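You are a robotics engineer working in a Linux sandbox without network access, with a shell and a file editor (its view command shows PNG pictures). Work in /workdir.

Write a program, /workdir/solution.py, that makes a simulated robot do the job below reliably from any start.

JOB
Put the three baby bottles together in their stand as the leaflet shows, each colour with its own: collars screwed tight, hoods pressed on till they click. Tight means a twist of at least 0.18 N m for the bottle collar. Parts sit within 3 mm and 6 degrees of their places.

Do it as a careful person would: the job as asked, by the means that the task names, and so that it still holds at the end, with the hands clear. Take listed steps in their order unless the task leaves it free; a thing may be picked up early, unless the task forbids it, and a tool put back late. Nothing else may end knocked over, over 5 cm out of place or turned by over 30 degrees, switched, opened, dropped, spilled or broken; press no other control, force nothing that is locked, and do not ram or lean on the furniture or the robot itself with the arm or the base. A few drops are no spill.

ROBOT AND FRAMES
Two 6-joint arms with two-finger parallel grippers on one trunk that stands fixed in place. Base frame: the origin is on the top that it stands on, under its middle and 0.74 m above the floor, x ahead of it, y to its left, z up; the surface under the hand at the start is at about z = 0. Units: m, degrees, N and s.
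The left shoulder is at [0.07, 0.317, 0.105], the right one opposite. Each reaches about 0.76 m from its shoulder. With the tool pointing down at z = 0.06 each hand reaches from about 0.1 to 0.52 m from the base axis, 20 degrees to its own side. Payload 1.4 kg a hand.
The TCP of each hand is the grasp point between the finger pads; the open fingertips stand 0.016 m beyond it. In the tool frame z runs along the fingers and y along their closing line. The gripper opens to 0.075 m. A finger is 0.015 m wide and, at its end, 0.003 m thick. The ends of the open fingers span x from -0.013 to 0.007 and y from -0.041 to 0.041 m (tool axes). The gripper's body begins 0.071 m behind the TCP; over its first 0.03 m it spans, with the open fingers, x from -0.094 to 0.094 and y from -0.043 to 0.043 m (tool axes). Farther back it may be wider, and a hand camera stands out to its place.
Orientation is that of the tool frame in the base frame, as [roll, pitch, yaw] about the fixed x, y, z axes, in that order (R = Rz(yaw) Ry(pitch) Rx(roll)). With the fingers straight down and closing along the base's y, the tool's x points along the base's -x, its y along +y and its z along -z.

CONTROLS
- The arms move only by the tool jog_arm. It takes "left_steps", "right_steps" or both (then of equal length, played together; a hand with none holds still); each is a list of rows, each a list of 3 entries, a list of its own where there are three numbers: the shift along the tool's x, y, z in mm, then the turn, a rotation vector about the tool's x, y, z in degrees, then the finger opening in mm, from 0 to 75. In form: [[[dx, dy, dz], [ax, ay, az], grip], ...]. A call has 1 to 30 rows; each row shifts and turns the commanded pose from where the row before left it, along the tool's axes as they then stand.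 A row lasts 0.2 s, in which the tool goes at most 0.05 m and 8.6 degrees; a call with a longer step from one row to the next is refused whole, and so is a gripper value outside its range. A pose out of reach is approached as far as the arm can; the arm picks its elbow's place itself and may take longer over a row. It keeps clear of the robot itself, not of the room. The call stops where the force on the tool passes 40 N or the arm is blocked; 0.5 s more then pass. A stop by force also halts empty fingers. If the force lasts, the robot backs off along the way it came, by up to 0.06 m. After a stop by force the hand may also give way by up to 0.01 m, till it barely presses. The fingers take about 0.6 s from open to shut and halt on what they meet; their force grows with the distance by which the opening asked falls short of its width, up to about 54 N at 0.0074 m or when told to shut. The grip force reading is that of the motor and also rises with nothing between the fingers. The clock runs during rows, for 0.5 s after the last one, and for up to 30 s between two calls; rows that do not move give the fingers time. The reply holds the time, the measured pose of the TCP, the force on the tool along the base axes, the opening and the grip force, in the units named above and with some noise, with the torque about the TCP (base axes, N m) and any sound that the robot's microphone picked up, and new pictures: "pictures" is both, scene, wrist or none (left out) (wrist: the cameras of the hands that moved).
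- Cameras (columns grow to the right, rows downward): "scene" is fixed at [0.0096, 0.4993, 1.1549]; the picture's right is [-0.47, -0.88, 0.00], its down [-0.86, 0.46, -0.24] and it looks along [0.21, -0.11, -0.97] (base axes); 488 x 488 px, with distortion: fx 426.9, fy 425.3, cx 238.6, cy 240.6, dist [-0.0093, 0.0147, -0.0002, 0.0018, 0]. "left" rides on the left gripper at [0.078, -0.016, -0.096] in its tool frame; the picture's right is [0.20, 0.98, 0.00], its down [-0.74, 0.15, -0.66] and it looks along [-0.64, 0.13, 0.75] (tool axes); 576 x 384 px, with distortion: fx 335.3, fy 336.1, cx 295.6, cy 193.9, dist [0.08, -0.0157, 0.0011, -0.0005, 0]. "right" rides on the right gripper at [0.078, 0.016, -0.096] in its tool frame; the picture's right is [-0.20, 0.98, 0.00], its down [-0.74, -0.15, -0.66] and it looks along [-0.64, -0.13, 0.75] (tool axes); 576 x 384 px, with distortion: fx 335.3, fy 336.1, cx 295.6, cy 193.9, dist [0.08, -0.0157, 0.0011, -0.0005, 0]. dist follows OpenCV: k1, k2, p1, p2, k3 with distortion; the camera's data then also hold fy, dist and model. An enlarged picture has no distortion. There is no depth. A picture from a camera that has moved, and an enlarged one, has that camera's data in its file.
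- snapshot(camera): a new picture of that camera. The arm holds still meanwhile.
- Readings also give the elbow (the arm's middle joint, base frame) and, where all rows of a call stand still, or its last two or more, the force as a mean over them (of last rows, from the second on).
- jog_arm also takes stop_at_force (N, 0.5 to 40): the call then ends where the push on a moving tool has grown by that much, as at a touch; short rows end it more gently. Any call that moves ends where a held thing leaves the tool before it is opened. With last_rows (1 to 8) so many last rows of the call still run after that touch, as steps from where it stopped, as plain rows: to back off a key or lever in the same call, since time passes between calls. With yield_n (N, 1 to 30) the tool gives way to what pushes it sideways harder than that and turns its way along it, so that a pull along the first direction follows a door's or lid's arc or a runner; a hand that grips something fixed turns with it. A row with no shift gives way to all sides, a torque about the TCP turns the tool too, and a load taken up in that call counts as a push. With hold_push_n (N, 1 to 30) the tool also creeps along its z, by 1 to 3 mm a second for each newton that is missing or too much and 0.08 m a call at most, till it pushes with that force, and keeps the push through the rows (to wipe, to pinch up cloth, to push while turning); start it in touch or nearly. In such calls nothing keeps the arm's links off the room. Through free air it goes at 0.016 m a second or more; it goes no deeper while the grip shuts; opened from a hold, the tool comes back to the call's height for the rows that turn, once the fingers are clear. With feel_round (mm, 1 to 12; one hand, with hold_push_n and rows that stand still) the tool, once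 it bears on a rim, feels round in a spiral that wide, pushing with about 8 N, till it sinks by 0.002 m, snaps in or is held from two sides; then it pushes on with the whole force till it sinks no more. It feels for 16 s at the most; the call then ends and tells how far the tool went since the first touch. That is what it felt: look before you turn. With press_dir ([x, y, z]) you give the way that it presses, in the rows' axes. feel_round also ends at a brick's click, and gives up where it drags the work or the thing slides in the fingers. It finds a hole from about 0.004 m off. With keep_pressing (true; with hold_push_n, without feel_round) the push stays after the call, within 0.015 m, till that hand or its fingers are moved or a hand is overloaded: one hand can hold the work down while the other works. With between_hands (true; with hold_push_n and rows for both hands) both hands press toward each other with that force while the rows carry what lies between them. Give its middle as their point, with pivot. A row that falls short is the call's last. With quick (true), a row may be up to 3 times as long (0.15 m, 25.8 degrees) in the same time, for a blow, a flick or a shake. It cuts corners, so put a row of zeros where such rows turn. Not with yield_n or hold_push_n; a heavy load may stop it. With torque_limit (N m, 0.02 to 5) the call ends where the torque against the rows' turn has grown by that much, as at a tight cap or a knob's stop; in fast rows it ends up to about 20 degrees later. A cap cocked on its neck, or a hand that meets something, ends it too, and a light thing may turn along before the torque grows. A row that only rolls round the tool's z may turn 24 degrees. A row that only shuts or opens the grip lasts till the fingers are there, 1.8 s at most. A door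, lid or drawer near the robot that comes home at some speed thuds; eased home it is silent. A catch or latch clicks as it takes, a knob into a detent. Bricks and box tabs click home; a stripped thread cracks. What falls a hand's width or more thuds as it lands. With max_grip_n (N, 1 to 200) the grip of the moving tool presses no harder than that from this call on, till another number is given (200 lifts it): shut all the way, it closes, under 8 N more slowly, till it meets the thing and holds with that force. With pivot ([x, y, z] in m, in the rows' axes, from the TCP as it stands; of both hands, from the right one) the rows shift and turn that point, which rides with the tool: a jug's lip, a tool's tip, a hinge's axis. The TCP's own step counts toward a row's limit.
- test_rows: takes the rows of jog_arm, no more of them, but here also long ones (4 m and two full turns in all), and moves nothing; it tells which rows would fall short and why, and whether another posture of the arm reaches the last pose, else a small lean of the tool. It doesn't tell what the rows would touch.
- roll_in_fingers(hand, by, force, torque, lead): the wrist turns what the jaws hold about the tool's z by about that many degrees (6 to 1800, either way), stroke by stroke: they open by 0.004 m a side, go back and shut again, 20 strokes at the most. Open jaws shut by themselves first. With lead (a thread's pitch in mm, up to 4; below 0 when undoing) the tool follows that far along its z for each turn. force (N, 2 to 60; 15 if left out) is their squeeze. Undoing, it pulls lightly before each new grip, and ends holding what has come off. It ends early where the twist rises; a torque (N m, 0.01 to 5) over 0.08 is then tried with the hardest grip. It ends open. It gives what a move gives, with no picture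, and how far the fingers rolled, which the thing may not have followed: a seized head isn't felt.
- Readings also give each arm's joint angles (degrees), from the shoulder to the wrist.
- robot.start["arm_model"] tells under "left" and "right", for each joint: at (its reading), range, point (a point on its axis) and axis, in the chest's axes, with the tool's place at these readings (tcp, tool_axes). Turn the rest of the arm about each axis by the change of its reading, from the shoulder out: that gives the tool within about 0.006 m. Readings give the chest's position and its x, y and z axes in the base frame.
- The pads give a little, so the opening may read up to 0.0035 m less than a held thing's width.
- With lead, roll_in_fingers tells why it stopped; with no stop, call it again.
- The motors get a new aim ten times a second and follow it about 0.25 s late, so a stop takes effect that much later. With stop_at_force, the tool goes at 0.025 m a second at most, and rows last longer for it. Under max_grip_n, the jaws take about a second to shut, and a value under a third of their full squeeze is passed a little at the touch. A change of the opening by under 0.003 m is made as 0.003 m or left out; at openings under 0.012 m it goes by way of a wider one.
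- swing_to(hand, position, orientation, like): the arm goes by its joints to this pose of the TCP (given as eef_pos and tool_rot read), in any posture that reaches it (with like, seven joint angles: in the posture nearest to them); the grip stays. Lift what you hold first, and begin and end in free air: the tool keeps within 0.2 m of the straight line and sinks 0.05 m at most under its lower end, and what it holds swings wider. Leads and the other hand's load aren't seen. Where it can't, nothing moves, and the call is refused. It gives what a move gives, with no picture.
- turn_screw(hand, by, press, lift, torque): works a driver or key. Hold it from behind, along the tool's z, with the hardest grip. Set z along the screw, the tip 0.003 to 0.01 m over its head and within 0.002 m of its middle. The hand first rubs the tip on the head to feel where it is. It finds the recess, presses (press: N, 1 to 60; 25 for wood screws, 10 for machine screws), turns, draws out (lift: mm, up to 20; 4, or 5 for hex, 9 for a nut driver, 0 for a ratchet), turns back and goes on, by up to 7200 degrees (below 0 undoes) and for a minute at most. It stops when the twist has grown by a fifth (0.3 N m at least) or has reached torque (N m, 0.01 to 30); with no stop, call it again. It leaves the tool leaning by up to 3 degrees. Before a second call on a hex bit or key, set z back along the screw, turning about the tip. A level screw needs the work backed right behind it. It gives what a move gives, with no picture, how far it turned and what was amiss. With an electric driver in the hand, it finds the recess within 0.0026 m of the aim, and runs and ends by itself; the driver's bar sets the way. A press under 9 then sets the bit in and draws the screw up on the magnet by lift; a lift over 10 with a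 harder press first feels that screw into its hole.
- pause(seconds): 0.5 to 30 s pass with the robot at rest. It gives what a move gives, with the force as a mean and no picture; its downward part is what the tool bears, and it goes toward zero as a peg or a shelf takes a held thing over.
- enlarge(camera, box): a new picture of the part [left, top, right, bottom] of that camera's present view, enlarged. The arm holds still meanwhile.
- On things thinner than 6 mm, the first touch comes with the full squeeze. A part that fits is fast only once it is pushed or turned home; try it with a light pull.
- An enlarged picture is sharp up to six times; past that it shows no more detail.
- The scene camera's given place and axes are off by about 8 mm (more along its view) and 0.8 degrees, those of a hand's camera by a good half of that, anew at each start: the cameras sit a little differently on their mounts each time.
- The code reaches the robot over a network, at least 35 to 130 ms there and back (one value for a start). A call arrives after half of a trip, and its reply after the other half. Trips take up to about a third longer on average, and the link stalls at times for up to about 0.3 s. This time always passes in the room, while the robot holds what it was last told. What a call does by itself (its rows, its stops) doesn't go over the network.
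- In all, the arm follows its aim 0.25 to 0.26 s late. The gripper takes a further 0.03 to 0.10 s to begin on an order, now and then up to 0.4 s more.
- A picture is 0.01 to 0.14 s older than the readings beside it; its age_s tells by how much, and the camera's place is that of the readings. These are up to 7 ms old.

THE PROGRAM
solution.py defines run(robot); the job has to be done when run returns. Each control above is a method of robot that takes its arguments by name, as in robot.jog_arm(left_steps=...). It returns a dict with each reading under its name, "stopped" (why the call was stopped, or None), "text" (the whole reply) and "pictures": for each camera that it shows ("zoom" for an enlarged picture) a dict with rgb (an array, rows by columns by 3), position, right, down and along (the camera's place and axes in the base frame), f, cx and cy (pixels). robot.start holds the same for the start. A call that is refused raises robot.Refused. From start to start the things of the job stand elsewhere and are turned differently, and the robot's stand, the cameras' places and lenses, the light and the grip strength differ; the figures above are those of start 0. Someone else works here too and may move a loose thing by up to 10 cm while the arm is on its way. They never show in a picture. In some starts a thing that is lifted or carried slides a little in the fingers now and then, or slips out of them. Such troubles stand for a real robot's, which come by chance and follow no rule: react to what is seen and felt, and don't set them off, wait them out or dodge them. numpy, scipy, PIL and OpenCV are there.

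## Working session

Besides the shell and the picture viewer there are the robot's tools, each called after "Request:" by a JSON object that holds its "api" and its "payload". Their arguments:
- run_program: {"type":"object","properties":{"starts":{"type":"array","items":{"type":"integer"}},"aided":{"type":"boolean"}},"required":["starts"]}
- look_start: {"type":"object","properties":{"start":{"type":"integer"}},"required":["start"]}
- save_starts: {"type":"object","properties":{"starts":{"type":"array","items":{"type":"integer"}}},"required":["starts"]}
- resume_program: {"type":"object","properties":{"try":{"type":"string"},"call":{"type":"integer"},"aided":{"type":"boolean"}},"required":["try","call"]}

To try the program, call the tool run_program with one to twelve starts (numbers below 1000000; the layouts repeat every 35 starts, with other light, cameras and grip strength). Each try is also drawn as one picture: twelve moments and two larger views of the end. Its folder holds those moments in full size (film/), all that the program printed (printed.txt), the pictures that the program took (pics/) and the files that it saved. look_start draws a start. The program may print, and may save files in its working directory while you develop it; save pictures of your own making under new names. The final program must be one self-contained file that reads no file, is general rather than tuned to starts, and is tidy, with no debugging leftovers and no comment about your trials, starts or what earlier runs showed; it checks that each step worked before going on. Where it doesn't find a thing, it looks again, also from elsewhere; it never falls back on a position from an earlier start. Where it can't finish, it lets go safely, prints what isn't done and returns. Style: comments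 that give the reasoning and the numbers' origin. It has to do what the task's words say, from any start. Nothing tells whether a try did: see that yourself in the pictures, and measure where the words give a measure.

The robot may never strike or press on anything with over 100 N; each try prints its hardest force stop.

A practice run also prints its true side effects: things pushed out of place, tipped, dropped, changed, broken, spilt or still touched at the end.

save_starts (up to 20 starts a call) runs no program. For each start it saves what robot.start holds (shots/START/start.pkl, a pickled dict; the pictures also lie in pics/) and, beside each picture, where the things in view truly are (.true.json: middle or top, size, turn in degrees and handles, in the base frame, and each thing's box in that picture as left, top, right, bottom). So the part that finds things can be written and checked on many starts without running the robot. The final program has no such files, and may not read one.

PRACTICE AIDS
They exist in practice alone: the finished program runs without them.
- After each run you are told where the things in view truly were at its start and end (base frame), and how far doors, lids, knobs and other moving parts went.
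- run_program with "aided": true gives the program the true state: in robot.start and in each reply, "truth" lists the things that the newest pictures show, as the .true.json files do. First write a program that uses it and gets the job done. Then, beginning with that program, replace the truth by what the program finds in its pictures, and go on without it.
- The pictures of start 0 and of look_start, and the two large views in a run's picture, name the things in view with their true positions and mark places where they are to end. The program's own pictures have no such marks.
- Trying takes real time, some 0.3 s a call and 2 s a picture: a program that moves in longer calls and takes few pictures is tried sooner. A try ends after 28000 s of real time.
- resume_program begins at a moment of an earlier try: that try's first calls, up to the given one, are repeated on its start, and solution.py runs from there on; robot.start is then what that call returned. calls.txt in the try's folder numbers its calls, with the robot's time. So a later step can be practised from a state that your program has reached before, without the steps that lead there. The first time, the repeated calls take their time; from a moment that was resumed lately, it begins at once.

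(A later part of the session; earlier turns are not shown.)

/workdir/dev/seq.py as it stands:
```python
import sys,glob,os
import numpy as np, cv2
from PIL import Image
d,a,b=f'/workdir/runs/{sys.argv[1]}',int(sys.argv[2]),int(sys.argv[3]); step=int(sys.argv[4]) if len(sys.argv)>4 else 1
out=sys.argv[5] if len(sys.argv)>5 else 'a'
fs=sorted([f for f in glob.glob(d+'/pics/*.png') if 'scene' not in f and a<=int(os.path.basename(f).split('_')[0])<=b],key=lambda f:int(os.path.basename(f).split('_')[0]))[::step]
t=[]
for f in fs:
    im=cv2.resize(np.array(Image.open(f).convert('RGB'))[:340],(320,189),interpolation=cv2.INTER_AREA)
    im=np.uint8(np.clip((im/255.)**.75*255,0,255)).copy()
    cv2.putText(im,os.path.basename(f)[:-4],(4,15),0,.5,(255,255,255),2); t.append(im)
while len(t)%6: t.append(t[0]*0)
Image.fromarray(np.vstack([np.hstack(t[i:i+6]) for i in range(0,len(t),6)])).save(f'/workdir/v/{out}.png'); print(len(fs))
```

```bash
cd /workdir && cp old/solution_run038.py solution.py; cat dev/tr.sh; grep -v "  look" runs/040_start4/trace.txt | cut -c1-190 | head -70
```

```text
#!/bin/bash
# tr.sh RUN [from to [width]] : without a range, only the non-look lines
f=$(ls -d /workdir/runs/*$1 | tail -1)/trace.txt
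if [ -z "$2" ]; then grep -v "  look\| placed$" $f | cut -c1-150 | sed 's/ [0-9]*s\] /] /'; else awk -v a=$2 -v b=$3 '{n=substr($1,2)+0} n>=a && n<=b' $f | sed 's/ [0-9]*s\] */] /; s/look //' | cut -c1-${4:-150}; fi
[103 225s] survey 31s cpu leaflet [0.57 0.05 0.49] pegs [0.27 0.57 0.37 0.57 0.48 0.57] missing set() 18
[105 234s] grip green bottle [0.35 0.8  0.03] axis [-0.12  0.99  0.01] left lean 120 h 68 q [ 59.  52.  55.  43. -11. -37.] 2.0s
[115 253s] trouble: the left arm was stopped in row 5 (left hand): the held thing left the tool; the commanded pose is now the measured one
[119 259s] grip pink bottle [0.63 0.56 0.02] axis [ 0.99  0.13 -0.02] left lean 135 h 45 q [31. 54. 58. 29. 23. 11.] 1.3s
[129 275s] set_down pink bottle
[134 286s] let_go off [0. 0. 0.] F [-0.9  0.2  2.9] 
[139 294s] grip yellow bottle [0.26 0.8  0.03] axis [0.13 0.99 0.01] left lean 115 h 68 q [ 68.  48.  59.  48.  -6. -14.] 1.9s
[150 311s] set_down yellow bottle
[155 323s] let_go off [0. 0. 0.] F [-3.5  0.7  0.1] 
[161 335s] grip green bottle [0.36 0.81 0.02] axis [-0.2   0.98  0.01] left lean 120 h 68 q [ 61.  48.  65.  31.  -6. -44.] 2.2s
[171 351s] set_down green bottle
[178 363s] let_go off [0. 0. 0.] F [-0.3  0.7  2.5] stopped in row 3 (left hand): the force on the too
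[183 371s] grip pink bottle [0.36 0.36 0.03] axis [ 0.    1.   -0.01] left lean 55 h 68 q [ 34.  32. 101.  69.  29. -50.] 0.4s
[193 385s] put pink bottle lean 55 open 0.0508 q [  6. -19. 139.  68.  54. 100.]
[194 392s] trouble: the left arm was stopped in row 27 (left hand): the held thing left the tool; the commanded pose is now the measured one
[196 394s] back_out [0.23 0.21 0.13]
[199 398s] back_out [0.25 0.22 0.18]
[201 402s] grip yellow bottle [0.42 0.15 0.03] axis [-0.39 -0.92 -0.  ] left lean 55 h 68 q [-42.  40.  86.  67. -33.  67.] 0.4s
[210 415s] put yellow bottle lean 54 open 0.0509 q [ 12.  -1. 126.  33.  51.  62.]
[217 426s] let_go off [ 0.19  0.58 -1.09] F [0.3 1.8 3.8] 
[220 430s] sits True [ 0.76 -0.18 -0.61] tilt 1.1
[220 430s] yellow bottle placed
[222 434s] grip green bottle [0.24 0.39 0.03] axis [-0.38  0.93  0.01] left lean 50 h 68 q [ 61.  16. 128.  64.  30. -43.] 0.5s
[232 451s] put green bottle lean 50 open 0.0514 q [  7. -14. 134.  46.  49.  72.]
[239 464s] let_go off [ 0.83 -1.69 -0.9 ] F [0.  1.3 7.3] 
[242 468s] sits True [ 1.39 -0.47  0.59] tilt 1.9
[242 468s] green bottle placed
[245 474s] sits False [ 0.27 -0.15 -0.11] tilt 0.0
[305 607s] trouble: no pink bottle found
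[366 725s] trouble: no pink bottle found
[427 848s] trouble: no pink bottle found
[488 977s] trouble: no pink bottle found
[549 1105s] trouble: no pink bottle found
[611 1241s] trouble: no pink bottle found
[672 1372s] trouble: no pink bottle found
[733 1505s] trouble: no pink bottle found
[795 1640s] trouble: no pink bottle found
[856 1771s] trouble: no pink bottle found
[917 1899s] trouble: no pink bottle found
[978 2029s] trouble: no pink bottle found
[1039 2149s] trouble: no pink bottle found
[1101 2274s] trouble: no pink bottle found
[1162 2409s] trouble: no pink bottle found
[1223 2540s] trouble: no pink bottle found
[1285 2669s] trouble: no pink bottle found
[1346 2798s] trouble: no pink bottle found
[1407 2930s] trouble: no pink bottle found
[1468 3054s] trouble: no pink bottle found
[1529 3189s] trouble: no pink bottle found
[1591 3332s] trouble: no pink bottle found
[1595 3342s] grip blue vent [0.31 0.59 0.02] axis [-0.05  0.98  0.2 ] left lean 70 h 75 q [ 60.  37.  79.  66.  12. -30.] 0.2s
[1606 3358s] put blue vent lean 68 open 0.0348 q [ 17. -16. 134.  52.  68.  77.]
[1617 3372s] let_go off [ 0.    0.7  11.01] F [0.1 0.3 1.3] 
[1622 3380s] sits True [-0.45  0.42 -1.09] tilt 1.2
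[1622 3380s] blue vent placed
[1624 3383s] grip blue vent [0.22 0.61 0.02] axis [0.96 0.   0.29] left lean -70 h 75 q [  68.   27.   92.   70.    1. -109.] 0.2s
[1635 3400s] put blue vent lean -70 open 0.0351 q [ 24.  15. 124.  46.  70. -87.]
[1646 3415s] let_go off [ 1.34  0.1  11.39] F [-0.3  0.4  1.8] 
[1649 3419s] sits True [-0.44  1.63  0.31] tilt 1.8
[1649 3419s] blue vent placed
[1651 3423s] grip beige teat [0.43 0.68 0.02] axis [0.02 0.   1.  ] left lean 25 h 31 q [46. 47. 58. 51.  2.  5.] 0.1s
[1659 3436s] trouble: the grip on the beige teat failed at 9 mm
[1661 3439s] back_out [0.43 0.68 0.04]
[1662 3441s] back_out [0.43 0.68 0.1 ]
[1664 3444s] grip beige teat [0.41 0.62 0.02] axis [ 0.01 -0.    1.  ] left lean 25 h 31 q [42. 33. 82. 41.  1.  3.] 0.2s
[1676 3461s] put beige teat lean 26 open 0.0103 q [-7. -1. 99. 57.  1.  1.]
[1685 3471s] let_go off [2.36 0.34 1.69] F [ 1.6 -0.4  4. ] 
[1688 3475s] sits True [0.27 0.74 1.62] tilt 0.8
[1688 3475s] beige teat placed
[1690 3478s] grip beige teat [0.47 0.64 0.01] axis [ 0.01 -0.    1.  ] left lean 25 h 31 q [ 38.  48.  57.  52.  -8. -16.] 0.1s
```

```bash
cd /workdir && cat dev/lk.py; dev/tr.sh 040_start4 186 262 200; ls runs/040_start4 runs/040_start4/pics | head -20; python3 dev/seq.py 040_start4 190 300 1 c
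```

```text
"show looks of a run: lk.py RUN n1 n2 ... [-r refit] [-z zoom] [-c x0,y0,x1,y1]"
import sys,glob; sys.path.insert(0,'/workdir/dev')
from sv import *
def looks(run):
    out={}; f=open(run+'/looks.pkl','rb')
    while True:
        try: d=pickle.load(f); out[d['n']]=d
        except EOFError: return out
def find(run): return run if '/' in run else sorted(glob.glob(f'/workdir/runs/*{run}'))[-1]
class FA:
    foot=Arm.foot; camera=Arm.camera
def view_of(L,d):
    a=FA(); a.__dict__.update({k:d[k] for k in 'side faults mount wood motors slack opening'.split()})
    return View(a,getpic(L[d['n']][3],d['side'])).developed()
def items(v,d,refit):
    out=[]
    for r in d['rec']:
        o=[Thing(*x) for x in r['others']]
        s=fit(v,Thing(*r['guess']),r['cov'],o,r['guess'][0]=='teat') if refit else r['fit'] and Sighting(Thing(*r['fit']),None,r['score'],r['share'])
        if s and s.share>.2: out.append((s,(0,0,255) if s.score<.5 else (255,0,0),o))
    return out
if __name__=='__main__':
    a=sys.argv[1:]; opt=lambda k,d: (a.pop(a.index(k)+1),a.remove(k))[0] if k in a else d
    z=int(opt('-z',1)); c=opt('-c',None); cols=int(opt('-n',2)); refit='-r' in a and not a.remove('-r'); raw='-p' in a and not a.remove('-p')
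    run=find(a[0]); L=load(run); K=looks(run); ims=[]
    for n in map(int,a[1:]):
        n=max(k for k in K if k<=n); d=K[n]; v=view_of(L,d)
        for it in [items(v,d,refit)]+[[]]*raw:
            im=draw(v,it,z)
            if c: x0,y0,x1,y1=[z*int(x) for x in c.split(',')]; im=im[y0:y1,x0:x1].copy()
            else: im=im[:345*z]
            cv2.putText(im,str(n),(4,16),0,.6,(255,255,255),2); ims.append(im)
    cols=min(cols,len(ims)); ims+=[0*ims[0]]*(-len(ims)%cols)
    cv2.imwrite('/workdir/v/a.png',np.vstack([np.hstack(ims[i:i+cols]) for i in range(0,len(ims),cols)]))
[188] l  check<pick pb95/10 gb93/3
[193] l  watch<pick pb*94/9 gb91/8
[193] put pink bottle lean 55 open 0.0508 q [  6. -19. 139.  68.  54. 100.]
[194] trouble: the left arm was stopped in row 27 (left hand): the held thing left the tool; the commanded pose is now the measured one
[196] back_out [0.23 0.21 0.13]
[199] back_out [0.25 0.22 0.18]
[201] l  inspect<find gh94/10 pc82/10 yc87/8 ph82/10 yh87/6 yb95/10
[201] grip yellow bottle [0.42 0.15 0.03] axis [-0.39 -0.92 -0.  ] left lean 55 h 68 q [-42.  40.  86.  67. -33.  67.] 0.4s
[203] l  check<pick gr86/6 yr60/4 yb96/10
[206] l  check<pick pc92/5 yb94/10
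[210] l  watch<pick yb*96/8 gr89/8 pc82/4 yr61/5
[210] put yellow bottle lean 54 open 0.0509 q [ 12.  -1. 126.  33.  51.  62.]
[212] l  watch<line_up yb*98/8 gh90/9 yc95/10 ph83/10
[214] l  watch<line_up yb*98/8 gh96/9 yc94/10 ph87/10
[216] l  watch<line_up yb*98/8 gh94/9 yc92/10 ph87/10
[217] let_go off [ 0.19  0.58 -1.09] F [0.3 1.8 3.8] 
[220] l  sits<accept gh93/9 yc95/8 ph76/10 yb90/5
[220] sits True [ 0.76 -0.18 -0.61] tilt 1.1
[220] yellow bottle placed
[222] l  inspect<find gr94/4 bv98/8 bv85/10 bt93/10 bt91/10 gb91/10
[222] grip green bottle [0.24 0.39 0.03] axis [-0.38  0.93  0.01] left lean 50 h 68 q [ 61.  16. 128.  64.  30. -43.] 0.5s
[224] l  check<pick gb98/10
[227] l  check<pick gb98/10
[232] l  watch<pick gb*96/8
[232] put green bottle lean 50 open 0.0514 q [  7. -14. 134.  46.  49.  72.]
[234] l  watch<line_up gb*99/9 gh92/10 pc88/10 yc74/3 yh0/5! yb97/7
[236] l  watch<line_up gb*100/9 gh93/10 pc92/10 yh0/3? pb29/7! yb98/7
[238] l  watch<line_up gb*99/9 gh92/9 pc91/10 yb99/7 pb32/7!
[239] let_go off [ 0.83 -1.69 -0.9 ] F [0.  1.3 7.3] 
[242] l  sits<accept gh93/10 pc90/10 yc92/3 yh0/8! yb96/5 gb81/5
[242] sits True [ 1.39 -0.47  0.59] tilt 1.9
[242] green bottle placed
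[243] l  sits<accept gh93/10 pc90/10 yc88/4 yh0/8! yb96/5 gb83/5
[245] l  inspect<sits gr55/6 pr56/6 pc89/7 yr90/6 bv73/8 yb79/10 gb73/8 pb5/10! -pink bottle
[245] sits False [ 0.27 -0.15 -0.11] tilt 0.0
[247] l  find gc75/4 gr13/4! pr55/9 pc84/5 yc97/10 ph97/4 gb68/9
[249] l  find gc87/7 pr45/6? pc83/3 yr62/4 yb58/4
[251] l  find pr30/10! yr79/6 bv95/7 bv75/3 gr83/6 yb58/10 gb50/9
[253] l  find pc79/3 yr83/5 gr85/6 pr65/10 yb71/7 gb66/10
[255] l  find gc81/10 gr84/6 yc91/10 yr86/4 pr4/3? gb54/10
[257] l  find gr85/6 pc87/10 pr38/9! yb79/8 gb35/10!
[259] l  find bv88/10 bv89/5 bv68/10 bt87/10 bt92/10 bt93/10
[261] l  find gr97/3 yr84/4 bv89/10 bv73/3 pr57/8 bt92/10 yb81/8
runs/040_start4:
S.py
calls.txt
film
film.png
log.pkl
looks.pkl
pics
plays.pkl
printed.txt
routes.pkl
solution.py
table.pkl
trace.txt

runs/040_start4/pics:
000_left.json
000_left.png
000_right.json
000_right.png
36
```

View /workdir/v/c.png

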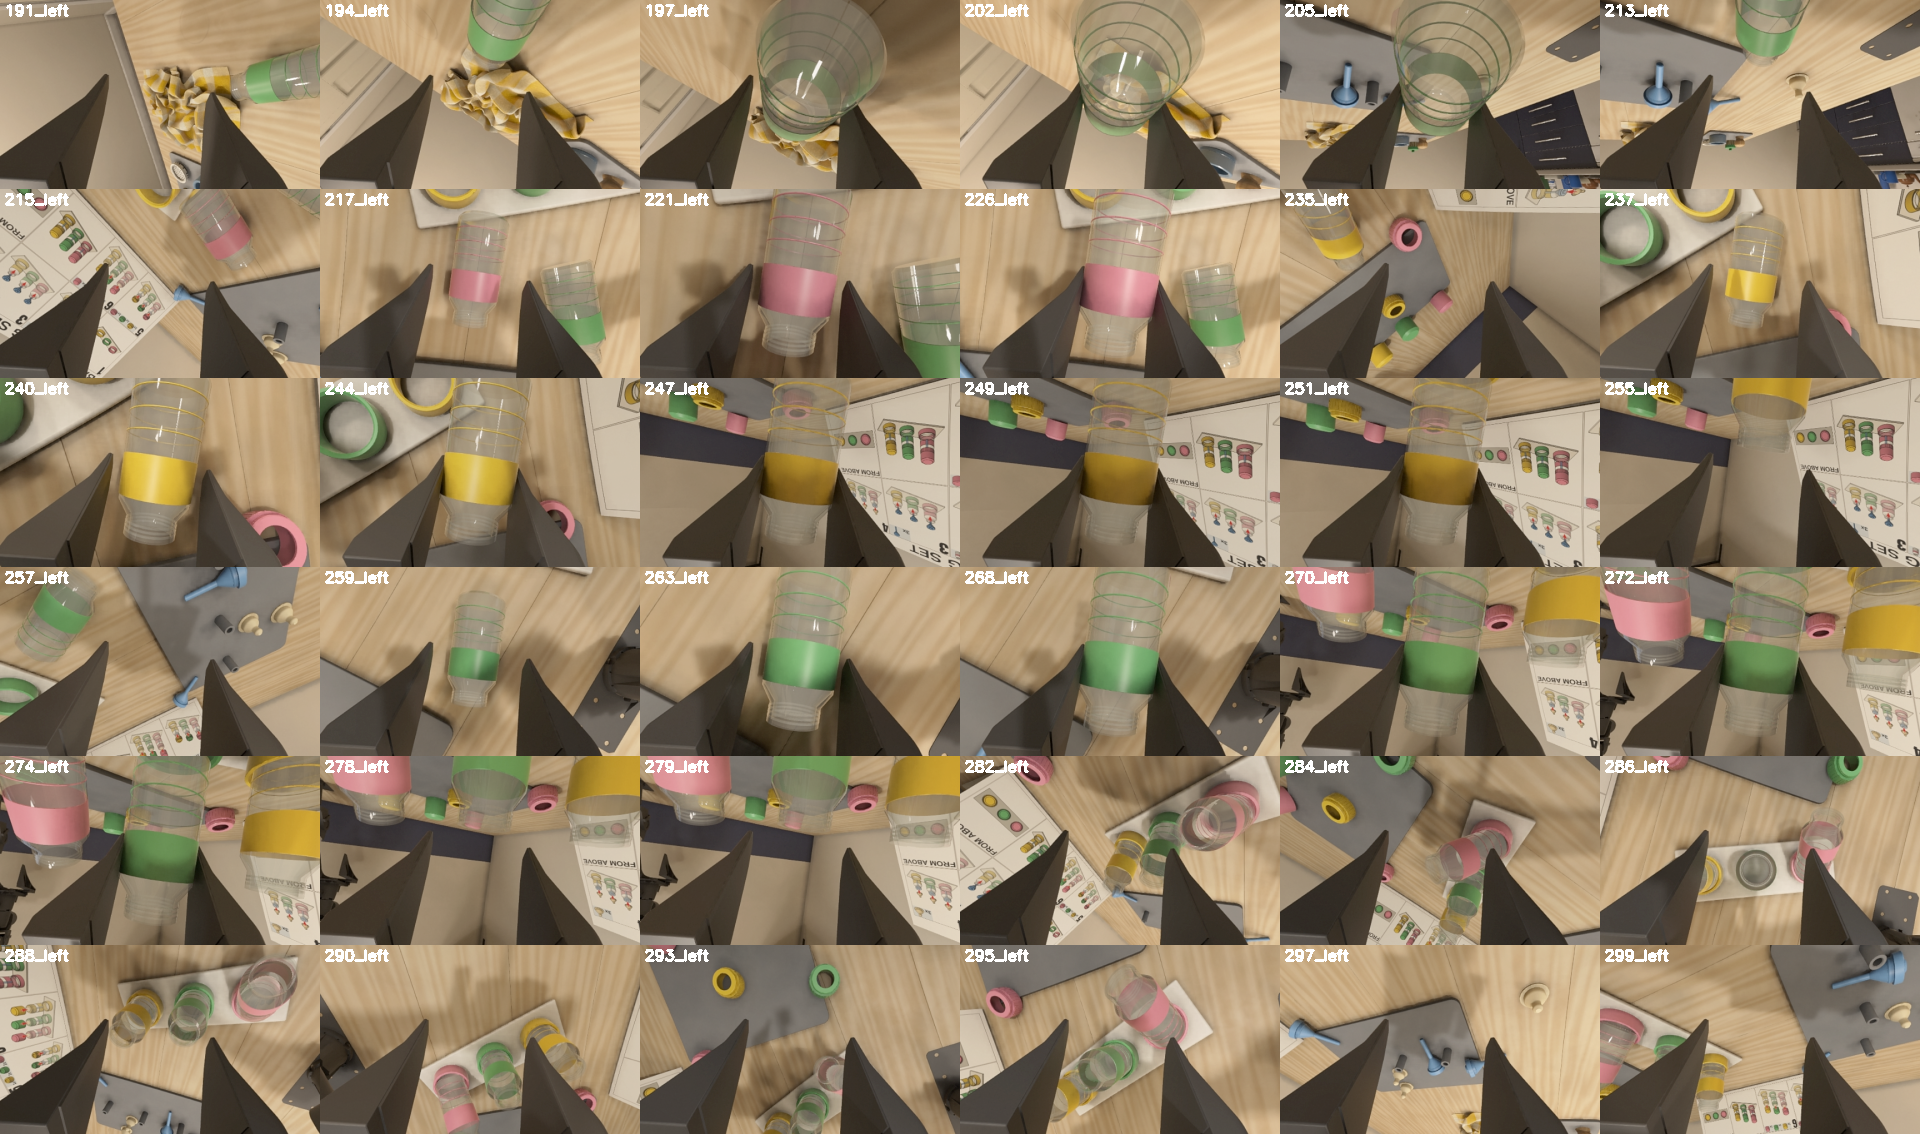

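```bash
cd /workdir && cat src/30_world.py
```

```text
# ------------------------------------------------------------------------------ what is where

CELL = .003
SURE = 1.2                                          # credit that no single picture can give


class World:
    """One Kalman filter over both arms' faults and all things' places and axes. Each sighting thus
    both finds a thing and calibrates the arm, and the newest one counts most where the hand now is."""

    def __init__(self, arms):
        self.arms, self.things = arms, []
        self.covariance = block_diag(fault_covariance(), fault_covariance())
        self.looked_from = {arm: arm.motors for arm in arms}
        self.last_seen = {}                         # where each sort of part last went missing
        self.leaflet = 1, 0, 0                      # x of its foot, least and most y; once they are known
        self.dropped = set()                        # the sorts that may lie any way up

    def rows(self, member):
        size = len(FAULT_SPREAD)
        if member in self.arms:
            return size * self.arms.index(member) + np.arange(size)
        return 2 * size + 6 * self.things.index(member) + np.arange(6)

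    def add(self, thing, shift, tilt):
        self.things.append(thing)
        self.covariance = block_diag(self.covariance, thing.spread(shift, tilt))

    def remove(self, thing):
        for axis in (0, 1):
            self.covariance = np.delete(self.covariance, self.rows(thing), axis)
        self.things.remove(thing)

    def lose(self, thing):
        if thing.rested or thing.holder:
            place = thing.holder.pose()[0] if thing.holder else thing.place
            self.last_seen.setdefault((thing.colour, thing.kind), []).append(place)
        self.remove(thing)

    def renew(self, thing, pose, shift, tilt, holder=None):
        """Start a thing afresh at the pose of another."""
        self.remove(thing)
        thing.place, thing.axis, thing.dent, thing.holder = pose.place, pose.axis, pose.dent, holder
        self.add(thing, shift, tilt)

    def shake(self, things, shift, tilt=0.):
        """These things may have been moved a little, all as one."""
        rows = np.concatenate([self.rows(thing) for thing in things])
        self.covariance[np.ix_(rows, rows)] += np.tile(things[0].spread(shift, tilt), (len(things),) * 2)

    def joined(self, rates):
        whole = np.zeros((len(next(iter(rates.values()))), len(self.covariance)))
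        for member, rate in rates.items():
            whole[:, self.rows(member)] = rate
        return whole

    def learn(self, rates, misfit, noise, limit=np.inf):
        """Take in a measurement that misses its forecast by `misfit` and changes with the members at
        these rates. One that is off by many times the spread counts less; beyond `limit`, not at all."""
        rates = self.joined(rates)
        shared = self.covariance @ rates.T
        spread = rates @ shared + noise
        surprise = misfit @ np.linalg.solve(spread, misfit)
        if surprise > limit:
            return False
        gain = np.linalg.solve(spread * max(1, surprise / (6 + 2 * len(misfit))), shared.T).T
        self.covariance = self.covariance - gain @ shared.T
        self.covariance = (self.covariance + self.covariance.T) / 2
        change = gain @ misfit
        for arm in self.arms:
            arm.faults = arm.faults + change[self.rows(arm)]
        for thing in self.things:
            thing.nudge(change[self.rows(thing)])
        return True

    def learn_mount(self, views):
        """Where the fingers show tells how the camera sits on the hand."""
        arm, misfit, mount = views[0].arm, mount_misfit(views), slice(MOUNT_SHIFT.start, MOUNT_TURN.stop)
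        spread, x = FAULT_SPREAD[mount], np.zeros(6)

        def residuals(x):
            return np.r_[misfit(np.r_[np.zeros(mount.start), x * spread, 0, 0, 0]) / 2, x]

        def rates(x):
            return np.array([residuals(x + e) - residuals(x - e) for e in .02 * np.eye(6)]).T / .04

        for softness in (10, 3, .7):
            best = least_squares(residuals, x, rates, loss="cauchy", f_scale=softness)
            x = best.x
        arm.faults[mount], rows = x * spread, self.rows(arm)[mount]
        information = best.jac.T @ best.jac + np.eye(6)
        self.covariance[np.ix_(rows, rows)] = np.linalg.inv(information) * np.outer(spread, spread)

    def rest(self, thing):
        """A loose thing touches the table or a board; a ring stands level on its plate."""
        thing.rested = True
        if thing.kind == "ring":
            misfit = np.r_[BOARD, 0, 0] - thing.state()[2:5]
            self.learn({thing: np.eye(6)[2:5]}, misfit, np.diag([.0003, .002, .002]) ** 2, 60)
            return
        r, h, z = thing.lowest()
        rate = np.r_[UP, -r * unit(thing.axis[:2]), h]
        self.learn({thing: rate[None]}, np.array([BOARD / 2 - z]), np.array([[.004 ** 2]]), 16)

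    def tie(self, thing, base, height, shift, tilt):
        """The thing sits on the other's axis at this height, within a shift and a tilt."""
        rate = np.eye(6) + height * np.eye(6, k=3)
        self.learn({thing: np.eye(6), base: -rate}, rate @ base.state() - thing.state(),
                   np.diag(np.r_[shift, tilt, tilt, 1] ** 2))

    def forecast(self, view, thing):
        """The thing in the camera's frame, and how that changes with the arm's faults and its own state."""
        arm, small = view.arm, 1e-5
        faults = arm.faults + np.r_[[0 * arm.faults], small * np.eye(len(arm.faults))]
        p, R = arm.camera(faults) if thing.holder else view.pose(faults)
        states = np.c_[apply(R.swapaxes(1, 2), thing.place - p), thing.axis @ R]
        return thing.within(p[0], R[0]), {arm: (states[1:] - states[0]).T / small, thing: block_diag(R[0].T, R[0].T)}

    def take_in(self, view, thing, sighting, limit):
        guess, rates = self.forecast(view, thing)
        return self.learn(rates, sighting.thing.state() - guess.state(), sighting.covariance, limit)

    def in_view(self, view):
        """The things in front of the camera, each in the camera's frame."""
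        pose, camera = view.pose(), view.arm.camera()
        seen = {t: t.within(*camera if t.holder else pose) for t in self.things if t.holder in (None, view.arm)}
        return {t: s for t, s in seen.items() if .03 < s.middle()[2] and norm(s.middle()) < .6
                and (abs(s.middle()[:2]) - .03 < s.middle()[2] * view.centre / view.f).all()}

    def drift(self, view):
        """What was learnt of the wander fades over some 30 degrees of the joints' way."""
        arm, rows = view.arm, self.rows(view.arm)[WANDER]
        kept = np.exp(-norm(view.motors - self.looked_from[arm]) / rad(30) - .01)
        self.looked_from[arm], arm.faults[WANDER] = view.motors, kept * arm.faults[WANDER]
        self.covariance[rows] *= kept
        self.covariance[:, rows] *= kept
        self.covariance[rows, rows] += (1 - kept ** 2) * FAULT_SPREAD[WANDER] ** 2

    def two_faced(self, thing):
        """Whether it may be the other way round. The band of a lying bottle is the same both ways, and so
        nearly is the outline of a fallen collar or hood; only printed lines and inner edges tell."""
        fallen = thing.kind in ("collar", "hood") and (thing.colour, thing.kind) in self.dropped
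        return not (thing.holder or thing.seated) and (fallen or thing.kind == "bottle" and thing.axis[2] < .5)

    def track(self, view, thing):
        """Follow a known thing into a view: its score, 0 if it is missing, None if it is hidden."""
        guess, rates = self.forecast(view, thing)
        rates = self.joined(rates)
        others = [seen for t, seen in self.in_view(view).items() if t is not thing]
        faint = thing.kind == "teat" or bool(thing.holder)          # a held part lies in the hand's shadow
        sighting = fit(view, guess, rates @ self.covariance @ rates.T, others, faint)
        if not sighting or sighting.share < .25:
            return None
        taken = sighting.score >= GOOD and self.take_in(view, thing, sighting, 60)
        if not taken and sighting.score > .8 and sighting.share > .5 and not (thing.seated or thing.holder):
            self.shake([thing], .01, rad(10))       # plain to see but a little way off: it has rolled or been nudged
            taken = self.take_in(view, thing, sighting, 60)
        if not taken:
            if sighting.share < (.6 if sighting.score > .15 else .4):
                return None
            thing.credit -= SURE * sighting.share * ramp(-norm(guess.middle()), -.6, -.35)
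            return 0
        # Seen from near by, true parts match by 0.8 or more, and other things by 0.67 at the most.
        thing.best = max(thing.best, sighting.score * min(sighting.share + .2, 1))
        proven = thing.best > .72 or thing.credit > SURE or thing.seated
        thing.credit = min(thing.credit + sighting.score * sighting.share, 1.9 * SURE if proven else SURE)
        if self.two_faced(thing):
            twin = fit(view, sighting.thing.reversed(), sighting.covariance * 1e-6, others)
            thing.sense += (sighting.score - twin.score) * sighting.share if twin else 0
            if thing.sense < 0:
                thing.sense *= -1
                self.renew(thing, thing.reversed(), .003, rad(4))
        return sighting.score

    def missing(self):
        """The sorts of part of which not all are known for sure."""
        sure = [(t.colour, t.kind) for t in self.things if t.credit > SURE or t.seated or t.holder]
        return {(colour, kind) for colour in KINDS for kind in KINDS[colour]
                if sure.count((colour, kind)) < (3 if kind in ("vent", "teat") else 1)}

    def study(self, view, covered=()):
        """Bring everything up to date from a view; returns what `track` said of each thing."""
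        self.drift(view)
        # The plainest things come first, so that the faint ones are sought in a narrow place.
        order = sorted(self.in_view(view), key=lambda t: (not t.holder, t.kind in ("bottle", "teat"), -t.credit))
        shown = {thing: self.track(view, thing) for thing in order if thing not in covered}
        # A loose thing that fits poorly may be of another kind, or tilted: it is sought anew.
        poor = [t for t, score in shown.items() if score is not None and not (t.seated or t.holder)
                and score < .8 and t.best < .9]
        wanted = self.missing() | {(t.colour, kind) for t in poor for kind in KINDS[t.colour]}
        known = [seen for t, seen in self.in_view(view).items()
                 if t not in poor and shown.get(t) != 0 or t.seated or t.holder]
        for sighting in discover(view, known, wanted, self.dropped):
            thing = sighting.thing.carried(*view.pose())
            rivals = [t for t in self.things if not t.holder and t.colour == thing.colour
                      and norm(t.middle() - thing.middle()) < .028]
            if all(not t.seated and (shown.get(t) == 0 or sighting.score > max(shown.get(t) or 0, t.best - .05) + .06)
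                   for t in rivals):
                for rival in rivals:
                    self.remove(rival)
                self.add(thing, .1, 1)
                self.take_in(view, thing, sighting, np.inf)
                thing.credit = thing.best = sighting.score * sighting.share
        self.weed()
        return shown

    def weed(self):
        """Forget what was missed too often, what has turned out to be in the very place of a surer
        thing, and the leaflet's drawings: those seem to lie in or behind it."""
        foot, y_low, y_high = self.leaflet
        for thing in [t for t in self.things if not (t.seated or t.holder)]:
            x, y, z = thing.middle()
            double = any(t is not thing and not t.holder and t.colour == thing.colour
                         and (t.seated or t.credit >= thing.credit) and norm(t.middle() - thing.middle()) < .012
                         for t in self.things)
            if double or x > foot + .17 or x - z * np.tan(rad(30)) > foot + .004 and y_low + .015 < y < y_high - .015:
                self.remove(thing)
            elif thing.credit < .1:
                self.lose(thing)
            elif thing.credit > SURE and not thing.rested:
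                self.rest(thing)


class Table:
    """What the pictures show of the top itself, averaged over all views on a grid of 3 mm: where it
    is bare wood, how deep its tint is, and where it is black at the height of the pegs' holes."""

    def __init__(self):
        self.cells = np.stack(np.meshgrid(np.arange(0, .7, CELL), np.arange(-.9, .92, CELL), indexing="ij"), -1)
        self.sums, self.counts = np.zeros((2, 3) + self.cells.shape[:2], np.float32)

    def add(self, view):
        p, R = view.pose()
        grey = view.image.mean(2)
        wood = (abs(view.cold) < .07) & (abs(view.deep) < .2)
        around = cv2.medianBlur(grey.astype(np.uint8), 25)
        hole = ramp(1 - grey / (around + 5.), .45, .65) * (blur(wood, 6) < .5)
        for layer, (z, image) in enumerate(((0, wood), (0, np.clip(view.deep, -.25, .1)), (PEG_TOP, hole))):
            points = (self.cells - p[:2]) @ R[:2] + (z - p[2]) * R[2]
            pixels = view.pixel(points)
            usable = sample(np.float32(~view.fingers), pixels) * (norm(points, axis=-1) < .5)
            self.sums[layer] += usable * sample(np.float32(image), pixels)
            self.counts[layer] += usable

    def mean(self, layer):
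        return self.sums[layer] / (self.counts[layer] + .5)

    def spots(self, radius):
        """Places 3 cm apart with bare wood all round."""
        clearing = CELL * cv2.distanceTransform(np.uint8(self.mean(0) > .5), cv2.DIST_L2, 0)
        return self.cells[::10, ::10][clearing[::10, ::10] > radius]

    def leaflet(self, middle):
        """The leaflet's foot, 0.42 m long and roughly behind the stand, is a step from the wood's tint
        to the paper's. Returns its x and its least and most y, with room for its being askew."""
        x, y = np.moveaxis(self.cells, -1, 0)
        deep = blur(self.mean(1), 1)
        step = np.clip(np.roll(deep, 4, 0) - np.roll(deep, -4, 0), 0, .15)
        best = np.argmax(cv2.blur(step, (round(.42 / CELL), 3)) * (x > .42) * (x < .62) * (abs(y - middle) < .11))
        return x.flat[best] - .008, y.flat[best] - .222, y.flat[best] + .222

    def pegs(self, things, leaflet):
        """The row of three black spots that is not made of collars, print or the robot's screws."""
        black = np.minimum(blur(self.mean(2), 1), .3)
        x, y = np.moveaxis(self.cells, -1, 0)
        black[(x < .12) | (x > leaflet[0] - .03) & (y > leaflet[1]) & (y < leaflet[2]) | (y < leaflet[1])] = 0
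        for thing in things:
            if thing.kind == "collar":
                black[norm(self.cells - thing.place[:2], axis=-1) < .045] = 0
        rows = []
        for step in PEG_PITCH * about(2, rad(np.arange(0, 180, 1.5)))[:, :2, 0]:
            shift = np.round(step / CELL).astype(int)
            total = black + np.roll(black, shift, (0, 1)) + np.roll(black, -shift, (0, 1))
            rows.append((total.max(), self.cells.reshape(-1, 2)[total.argmax()] + np.outer([-1, 0, 1], step)))
        return max(rows, key=lambda row: row[0])[1]
```

```bash
cd /workdir && grep -n "^def \|^class " src/20_sight.py; sed -n '/^def tilted/,$p' src/20_sight.py | head -170; cat src/15_parts.py | head -110
```

```text
11:def tint(rgb):
16:def blur(image, width):
20:def sample(image, at):
25:def wood_tint(views):
33:def undistorted(picture):
46:class View:
122:def cast(thing, rays, outlines=OUTLINE):
139:def edges_of(view, thing, others):
196:def edge_evidence(view, edges, colour, span, faint):
223:def edge_rates(view, edges, thing):
230:def best_shift(view, edges, colour, reach, faint):
247:def fit(view, guess, covariance, others=(), faint=False):
285:def silhouette(view, thing, step=2):
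294:def tilted(tilt, count):
299:def resting_axes(kind, dropped):
308:def overlap(view, thing, patch, centre=None):
322:def evenness(view, thing):
329:def identify(view, patch, centre, colour, known, dropped):
354:def discover(view, known, wanted, dropped):
375:def mount_misfit(views):
def tilted(tilt, count):
    """Axes at this tilt (degrees), spread evenly all round."""
    return list(about(2, 2 * np.pi * np.arange(count) / count) @ about(1, rad(tilt)) @ UP)


def resting_axes(kind, dropped):
    """The ways in which a part may lie about: upright, with one side up on a board's edge, on its
    side, or on its head."""
    axes = [UP] + tilted(18, 6 * (kind in ("teat", "collar", "hood")))
    if kind in ("bottle", "vent") or dropped and kind != "ring":
        axes += tilted(LYING.get(kind, 90), 16)
    return axes + [-UP] * (dropped and kind in ("vent", "collar", "hood"))


def overlap(view, thing, patch, centre=None):
    """Common share of a patch and a part's silhouette; given the patch's centre, the part is
    first moved onto it."""
    grid, covered = silhouette(view, thing)
    size, area = covered.sum() * (grid[0, 1, 0] - grid[0, 0, 0]) ** 2, patch.sum()
    if not .22 * size < area < 2.5 * size:
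        return 0
    if centre is not None:
        shift = centre - grid[covered].mean(0)
        grid, thing.place = grid + shift, thing.place + np.r_[shift * thing.middle()[2] / view.f, 0]
    common = sample(patch, grid)[covered].mean() * size
    return common / (size + area - common)


def evenness(view, thing):
    """Over a teat the tint varies by under 0.02; over print and patterned cloth, by 0.03 and more."""
    grid, covered = silhouette(view, thing)
    covered &= sample(np.uint8(view.fingers), grid) == 0
    return ramp(-sample(view.cold, grid)[covered].std(), -.05, -.02) if covered.any() else 0


def identify(view, patch, centre, colour, known, dropped):
    """The sighting that best accounts for a coloured patch, if any does."""
    (p, R), sightings = view.pose(), []
    ray = R @ view.ray(centre)
    spot = p - ray * p[2] / min(ray[2], -1e-3)
    faint = colour == "beige"                       # on wood, only a teat's lit side has a tint of its own
    for kind in KINDS[colour] if norm(spot - p) < .6 and -.1 < spot[0] < .8 else ():
        guesses = []
        for axis in resting_axes(kind, (colour, kind) in dropped):
            thing = Thing(kind, colour, np.zeros(3), axis)
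            thing.place[2] = BOARD / 2 - thing.lowest()[2]
            thing.place += p + ray * (thing.middle()[2] - p[2]) / ray[2] - thing.middle()
            thing = thing.within(p, R)
            guesses.append((overlap(view, thing, patch, centre) + .1 * (axis[2] > .99), thing))
        for common, thing in sorted(guesses, key=lambda guess: -guess[0])[:4]:
            spread = thing.spread(np.array([.003, .003, .012]), rad(8))
            sighting = common > (.25 if faint else .35) and fit(view, thing, spread, known, faint)
            if sighting and sighting.share > .6:
                common = overlap(view, sighting.thing, patch)
                common = common ** .3 * evenness(view, sighting.thing) if faint else common ** .5
                sightings.append((sighting.score * common, sighting))
    merit, sighting = max(sightings, key=lambda pair: pair[0], default=(0, None))
    return sighting if merit > GOOD else None


def discover(view, known, wanted, dropped):
    """Sightings of parts in the coloured patches that the known things do not account for."""
    found = []
    for colour in sorted({colour for colour, _ in wanted}):
        # A teat's patch is ragged, and streaks in the wood are as pale as it, though narrow.
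        smooth, narrow, levels = (2.5, 7, (.55, .28)) if colour == "beige" else (1, 2, (.5,))
        like = blur(view.likeness[colour], smooth) * ~view.fingers
        for level in levels:
            for thing in known + [sighting.thing for sighting in found]:
                if thing.colour == colour:
                    grid, covered = silhouette(view, thing)
                    for x, y in grid[covered]:
                        cv2.circle(like, (round(x), round(y)), int(grid[0, 1, 0] - grid[0, 0, 0]) + 3, 0, -1)
            patches = cv2.morphologyEx(np.uint8(like > level), cv2.MORPH_OPEN, np.ones((narrow, narrow)))
            _, labels, boxes, centres = cv2.connectedComponentsWithStats(patches)
            sightings = [identify(view, np.float32(labels == i), centres[i], colour, known, dropped)
                         for i in np.nonzero(boxes[:, cv2.CC_STAT_AREA] > 150)[0] if i]
            found += [sighting for sighting in sightings if sighting and (colour, sighting.thing.kind) in wanted]
    return found


def mount_misfit(views):
    """The fingers are the one dark thing that stays put in all of an arm's pictures. Returns a
    function of the faults: how far (px) their modelled outline lies from that dark patch's."""
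    view = views[0]
    grey = np.percentile([v.rgb.mean(2) for v in views], 70, axis=0).astype(np.float32)
    low, high = cv2.erode(grey, np.ones((7, 7))), cv2.dilate(grey, np.ones((7, 7)))
    dark = np.uint8(np.where(high > 1.7 * low, 2 * grey < low + high, grey < .55 * np.median(grey[:100])))
    dark = cv2.morphologyEx(dark, cv2.MORPH_CLOSE, np.ones((5, 5)))
    outside = blur(cv2.distanceTransform(1 - dark, cv2.DIST_L2, 0) - cv2.distanceTransform(dark, cv2.DIST_L2, 0), 1)
    z = np.r_[16, 16, np.arange(14, -40, -4)]
    x0, x1, y0, y1 = (np.interp(-z, -FINGER[:, 0], FINGER[:, i]) for i in (1, 2, 3, 4))
    ridges = np.r_[np.c_[x0, y0, z], np.c_[x1, y1, z]] / 1000 + [0, view.opening / 2, 0]
    ridges = np.r_[ridges, ridges * [1, -1, 1]]

    def misfit(faults):
        place, axes = view.arm.camera(faults)
        pixels = view.pixel((ridges - place) @ axes)
        distances = map_coordinates(outside, pixels.T[::-1], order=1, mode="nearest")
        return distances * ramp(GRIPPER_ROW - pixels[:, 1], 0, 20)

    return misfit


# ------------------------------------------------------------------------------ the parts
# Every part is a solid of revolution. OUTLINE: (radius, height) in mm up its opaque skin,
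# measured on enlarged pictures. BULK: cylinders (radius, from, to) in mm that enclose it.
# A part's place is the middle of its foot, its axis points to its top.

OUTLINE = {
    "bottle": [(26, 54.7), (26, 82.6)],              # the rest of it is clear plastic
    "vent": [(0, 0), (3, 0), (4, 1), (4, 47.3), (15, 66.8), (15, 71), (18.4, 71), (18.4, 79.3),
             (8.6, 79.3), (8.6, 83), (0, 83)],
    "teat": [(0, 0), (18.5, 0), (18.5, 2.5), (13.8, 2.5), (13.8, 10.2), (12.9, 13), (6.4, 20.6),
             (5.2, 24), (6.2, 31.5), (5.6, 33.8), (3, 36.6), (0, 37)],
    "collar": [(20, 0), (25.4, 0), (26.1, 1.2), (26.1, 18.8), (25.5, 19.4), (22.3, 19.4), (22.5, 25.7),
               (21.6, 26.7), (14.5, 26.7), (14.5, 24.7), (20, 24.7), (20, 0)],
    "hood": [(0, 45), (23, 45), (23, 0), (25.8, 0), (25.8, 40.7), (19.8, 46.6), (0, 46.6)],
    "ring": [(26.5, 0), (31, 0), (31, 23), (27.7, 23), (26.5, 21.4), (26.5, 0)]}
# A bottle's clear wall pales what lies behind it, so it counts as hiding that.
COVER = {**OUTLINE, "bottle": [(0, 0), (25.5, 0), (26, 85), (18.5, 98), (18.5, 110), (0, 110)]}
PRINTED = {"bottle": [(25.75, 15.4), (25.75, 27.8), (25.75, 40.2)]}       # the measuring lines
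BULK = {"bottle": [(26, 0, 92), (19, 92, 110)], "vent": [(4.5, 0, 50), (11, 50, 61), (18.5, 61, 83)],
        "teat": [(18.5, 0, 2.5), (14, 0, 17), (6.5, 17, 37)], "collar": [(26.1, 0, 27)],
        "hood": [(26, 0, 47)], "ring": [(31, -8, 23)]}
MIDDLE = {"bottle": .0687, "vent": .062, "teat": .01, "collar": .013, "hood": .023, "ring": .012}    # of what shows
LYING = {"vent": 78, "teat": 113}                   # tilt of those that rest on their flange and their tip
COLOURS = ("green", "pink", "yellow")
KINDS = {"pink": ("ring", "bottle", "collar", "hood"), "green": ("ring", "bottle", "collar", "hood"),
         "yellow": ("ring", "bottle", "collar", "hood"), "blue": ("vent",), "beige": ("teat",)}
PEG_TOP, PEG_RADIUS, PEG_PITCH = .044, .0085, .105  # the three drying pegs on one of the boards
BOARD = .008                                        # thickness of the boards and the stand's plate


class Thing:
    """A part in some frame: the base's, a camera's, or the tool's if an arm is its holder."""

    def __init__(self, kind, colour, place, axis, dent=0 * UP):
        self.kind, self.colour, self.place, self.axis = kind, colour, place, axis
        self.dent = dent                            # a grip flattens rubber along this, by its length squared
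        self.holder, self.seated = None, False
        self.credit = 0                             # grows with each sighting, drops with each miss
        self.best = 0                               # its best score in any picture
        self.sense = 0                              # evidence that it is this way round
        self.rested = False                         # whether the filter knows that it touches the table

    def __str__(self):
        return f"{self.colour} {self.kind}"

    def at(self, height):
        return self.place + height * self.axis

    def middle(self):
        return self.at(MIDDLE[self.kind])

    def axes(self):
        return (np.eye(3) - np.outer(self.dent, self.dent)) @ frame(self.axis)

    def state(self):
        return np.r_[self.place, self.axis]

    def nudge(self, change):
        self.place, self.axis = self.place + change[:3], unit(self.axis + change[3:])

    def carried(self, p, R):
        """The same part, seen from outside a frame that stands at p, R."""
        return Thing(self.kind, self.colour, p + R @ self.place, R @ self.axis, R @ self.dent)

    def within(self, p, R):
        return self.carried(-R.T @ p, R.T)

    def reversed(self):
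        return Thing(self.kind, self.colour, self.at(2 * MIDDLE[self.kind]), -self.axis)

    def lowest(self):
        """Radius and height of the rim that comes nearest the table, and that rim's lowest z."""
        r, h = np.array(COVER[self.kind]).T / 1000
        z = self.place[2] + h * self.axis[2] - r * np.hypot(*self.axis[:2])
        return r[z.argmin()], h[z.argmin()], z.min()

    def spread(self, shift, tilt):
        """Covariance of the state for these likely shifts (m) and tilts (rad) about the middle."""
        lever = np.vstack([-MIDDLE[self.kind] * np.eye(3), np.eye(3)])
        covariance = lever @ (tilt ** 2 * (np.eye(3) - np.outer(self.axis, self.axis)) + 1e-8 * np.eye(3)) @ lever.T
        covariance[:3, :3] += np.diag(np.square(shift) * np.ones(3))
        return covariance
```

```bash
cd /workdir && echo == 3; dev/tr.sh 040_start3 | grep -v "turn F\|press F\|stroke\|sits True" | sed -n '/hood/,$p' | head -40; echo == 3 earlier;  grep -n "trouble\|DROP" runs/040_start3/trace.txt | cut -c1-140 | head -18; echo == 30; dev/tr.sh 040_start30 | sed -n '/DROP/,$p' | head -16
```

```text
== 3
[1082] grip green hood [ 0.41 -0.17  0.03] axis [ 0.01 -0.28  0.96] right lean 5 h 28 q [ 12.  31.  87.  54. -18. -18.] 3.2s
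[1092] set_down green hood
[1098] let_go off [0.   0.   0.03] F [-1.4 -1.2  2. ] stopped in row 3 (right hand): the force on the to
[1103] grip pink hood [ 0.34 -0.17  0.03] axis [ 0.01 -0.23  0.97] left lean 40 h 28 q [-60.  49.  56.  49.   6.  16.] 0.2s
[1116] put pink hood lean 40 open 0.0511 q [ -4. -41. 129.  57. -21. -28.]
[1117] trouble: the left arm was stopped in row 14 (left hand): the held thing left the tool; the commanded pose is now the measured one
[1123] grip yellow hood [ 0.23 -0.18  0.03] axis [ 0.02 -0.17  0.98] left lean 30 h 28 q [-72.  45.  61.  54.   4.  10.] 0.2s
[1135] put yellow hood lean 30 open 0.0507 q [-2.  1. 98. 50. -1. -0.]
[1145] let_go off [0.87 0.54 0.75] F [-0.2 -0.6  7. ] 
[1151] grip green hood [ 0.3  -0.27  0.03] axis [ 0.01 -0.    1.  ] left lean 40 h 28 q [-69.  55.  51.  35.   0.  -1.] 0.2s
[1163] put green hood lean 41 open 0.0507 q [  3. -25. 123.  42.   2.   3.]
[1182] let_go off [ 1.04 -0.34 -0.2 ] F [ 0.2 -0.8  3.3] 
[1189] trouble: no grip on the pink hood, and no way to push it
[1192] trouble: no grip on the pink hood, and no way to push it
[1195] trouble: no grip on the pink hood, and no way to push it
[1198] trouble: no grip on the pink hood, and no way to push it
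[1201] trouble: no grip on the pink hood, and no way to push it
[1204] trouble: no grip on the pink hood, and no way to push it
[1207] trouble: no grip on the pink hood, and no way to push it
[1210] trouble: no grip on the pink hood, and no way to push it
[1213] trouble: no grip on the pink hood, and no way to push it
[1216] trouble: no grip on the pink hood, and no way to push it
[1219] trouble: no grip on the pink hood, and no way to push it
[1223] trouble: no grip on the pink hood, and no way to push it
[1226] trouble: no grip on the pink hood, and no way to push it
[1229] trouble: no grip on the pink hood, and no way to push it
[1232] trouble: no grip on the pink hood, and no way to push it
[1235] trouble: no grip on the pink hood, and no way to push it
[1238] trouble: no grip on the pink hood, and no way to push it
[1241] trouble: no grip on the pink hood, and no way to push it
[1244] trouble: no grip on the pink hood, and no way to push it
[1247] trouble: no grip on the pink hood, and no way to push it
[1251] trouble: no grip on the pink hood, and no way to push it
[1254] trouble: no grip on the pink hood, and no way to push it
[1257] trouble: no grip on the pink hood, and no way to push it
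[1270] green hood clicked
[1283] yellow hood clicked
[1285] trouble: no grip on the pink hood, and no way to push it
[1288] trouble: no grip on the pink hood, and no way to push it
[1291] trouble: no grip on the pink hood, and no way to push it
== 3 earlier
108:[212 408s] trouble: the grip on the blue vent failed at 0 mm
148:[290 516s] trouble: the blue vent does not sit in its place
179:[351 638s] trouble: no blue vent found
210:[412 770s] trouble: no blue vent found
241:[473 901s] trouble: no blue vent found
289:[566 1049s] DROP beige teat [0.1  0.14 0.05]
290:[566 1049s] trouble: dropped teat on purpose
313:[614 1145s] trouble: the fingers do not get down round the beige teat
318:[620 1154s] trouble: no grip on the beige teat, and no way to push it
320:[623 1162s] trouble: no grip on the beige teat, and no way to push it
322:[626 1168s] trouble: no grip on the beige teat, and no way to push it
324:[629 1176s] trouble: no grip on the beige teat, and no way to push it
338:[677 1309s] trouble: the grip on the beige teat failed at 27 mm
345:[694 1342s] trouble: the grip on the beige teat failed at 26 mm
352:[711 1374s] trouble: the grip on the beige teat failed at 27 mm
407:[820 1550s] DROP pink collar [ 0.13 -0.14  0.05]
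408:[820 1550s] trouble: dropped collar on purpose
506:[1117 2075s] trouble: the left arm was stopped in row 14 (left hand): the held thing left the tool; the commanded pose is now the measur
== 30
[280] DROP blue vent [0.14 0.18 0.05]
[280] trouble: dropped vent on purpose
[286] grip blue vent [0.42 0.52 0.02] axis [-0.13  0.97  0.2 ] left lean 60 h 75 q [ 45.  45.  70.  70.  20. -49.] 0.2s
[296] put blue vent lean 59 open 0.0354 q [-48. -12. 132.   7. -32. -22.]
[303] let_go off [ 0.43 -0.85 10.45] F [-0.6  0.3  2. ] 
[308] sits True [-0.32  0.46 -0.32] tilt 1.1
[322] trouble: no grip on the blue vent, and no way to push it
[325] trouble: no grip on the blue vent, and no way to push it
[344] trouble: no grip on the blue vent, and no way to push it
[347] trouble: no grip on the blue vent, and no way to push it
[364] trouble: no grip on the blue vent, and no way to push it
[367] trouble: no grip on the blue vent, and no way to push it
[370] trouble: no grip on the blue vent, and no way to push it
[385] trouble: no grip on the blue vent, and no way to push it
[388] trouble: no grip on the blue vent, and no way to push it
[391] trouble: no grip on the blue vent, and no way to push it
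```

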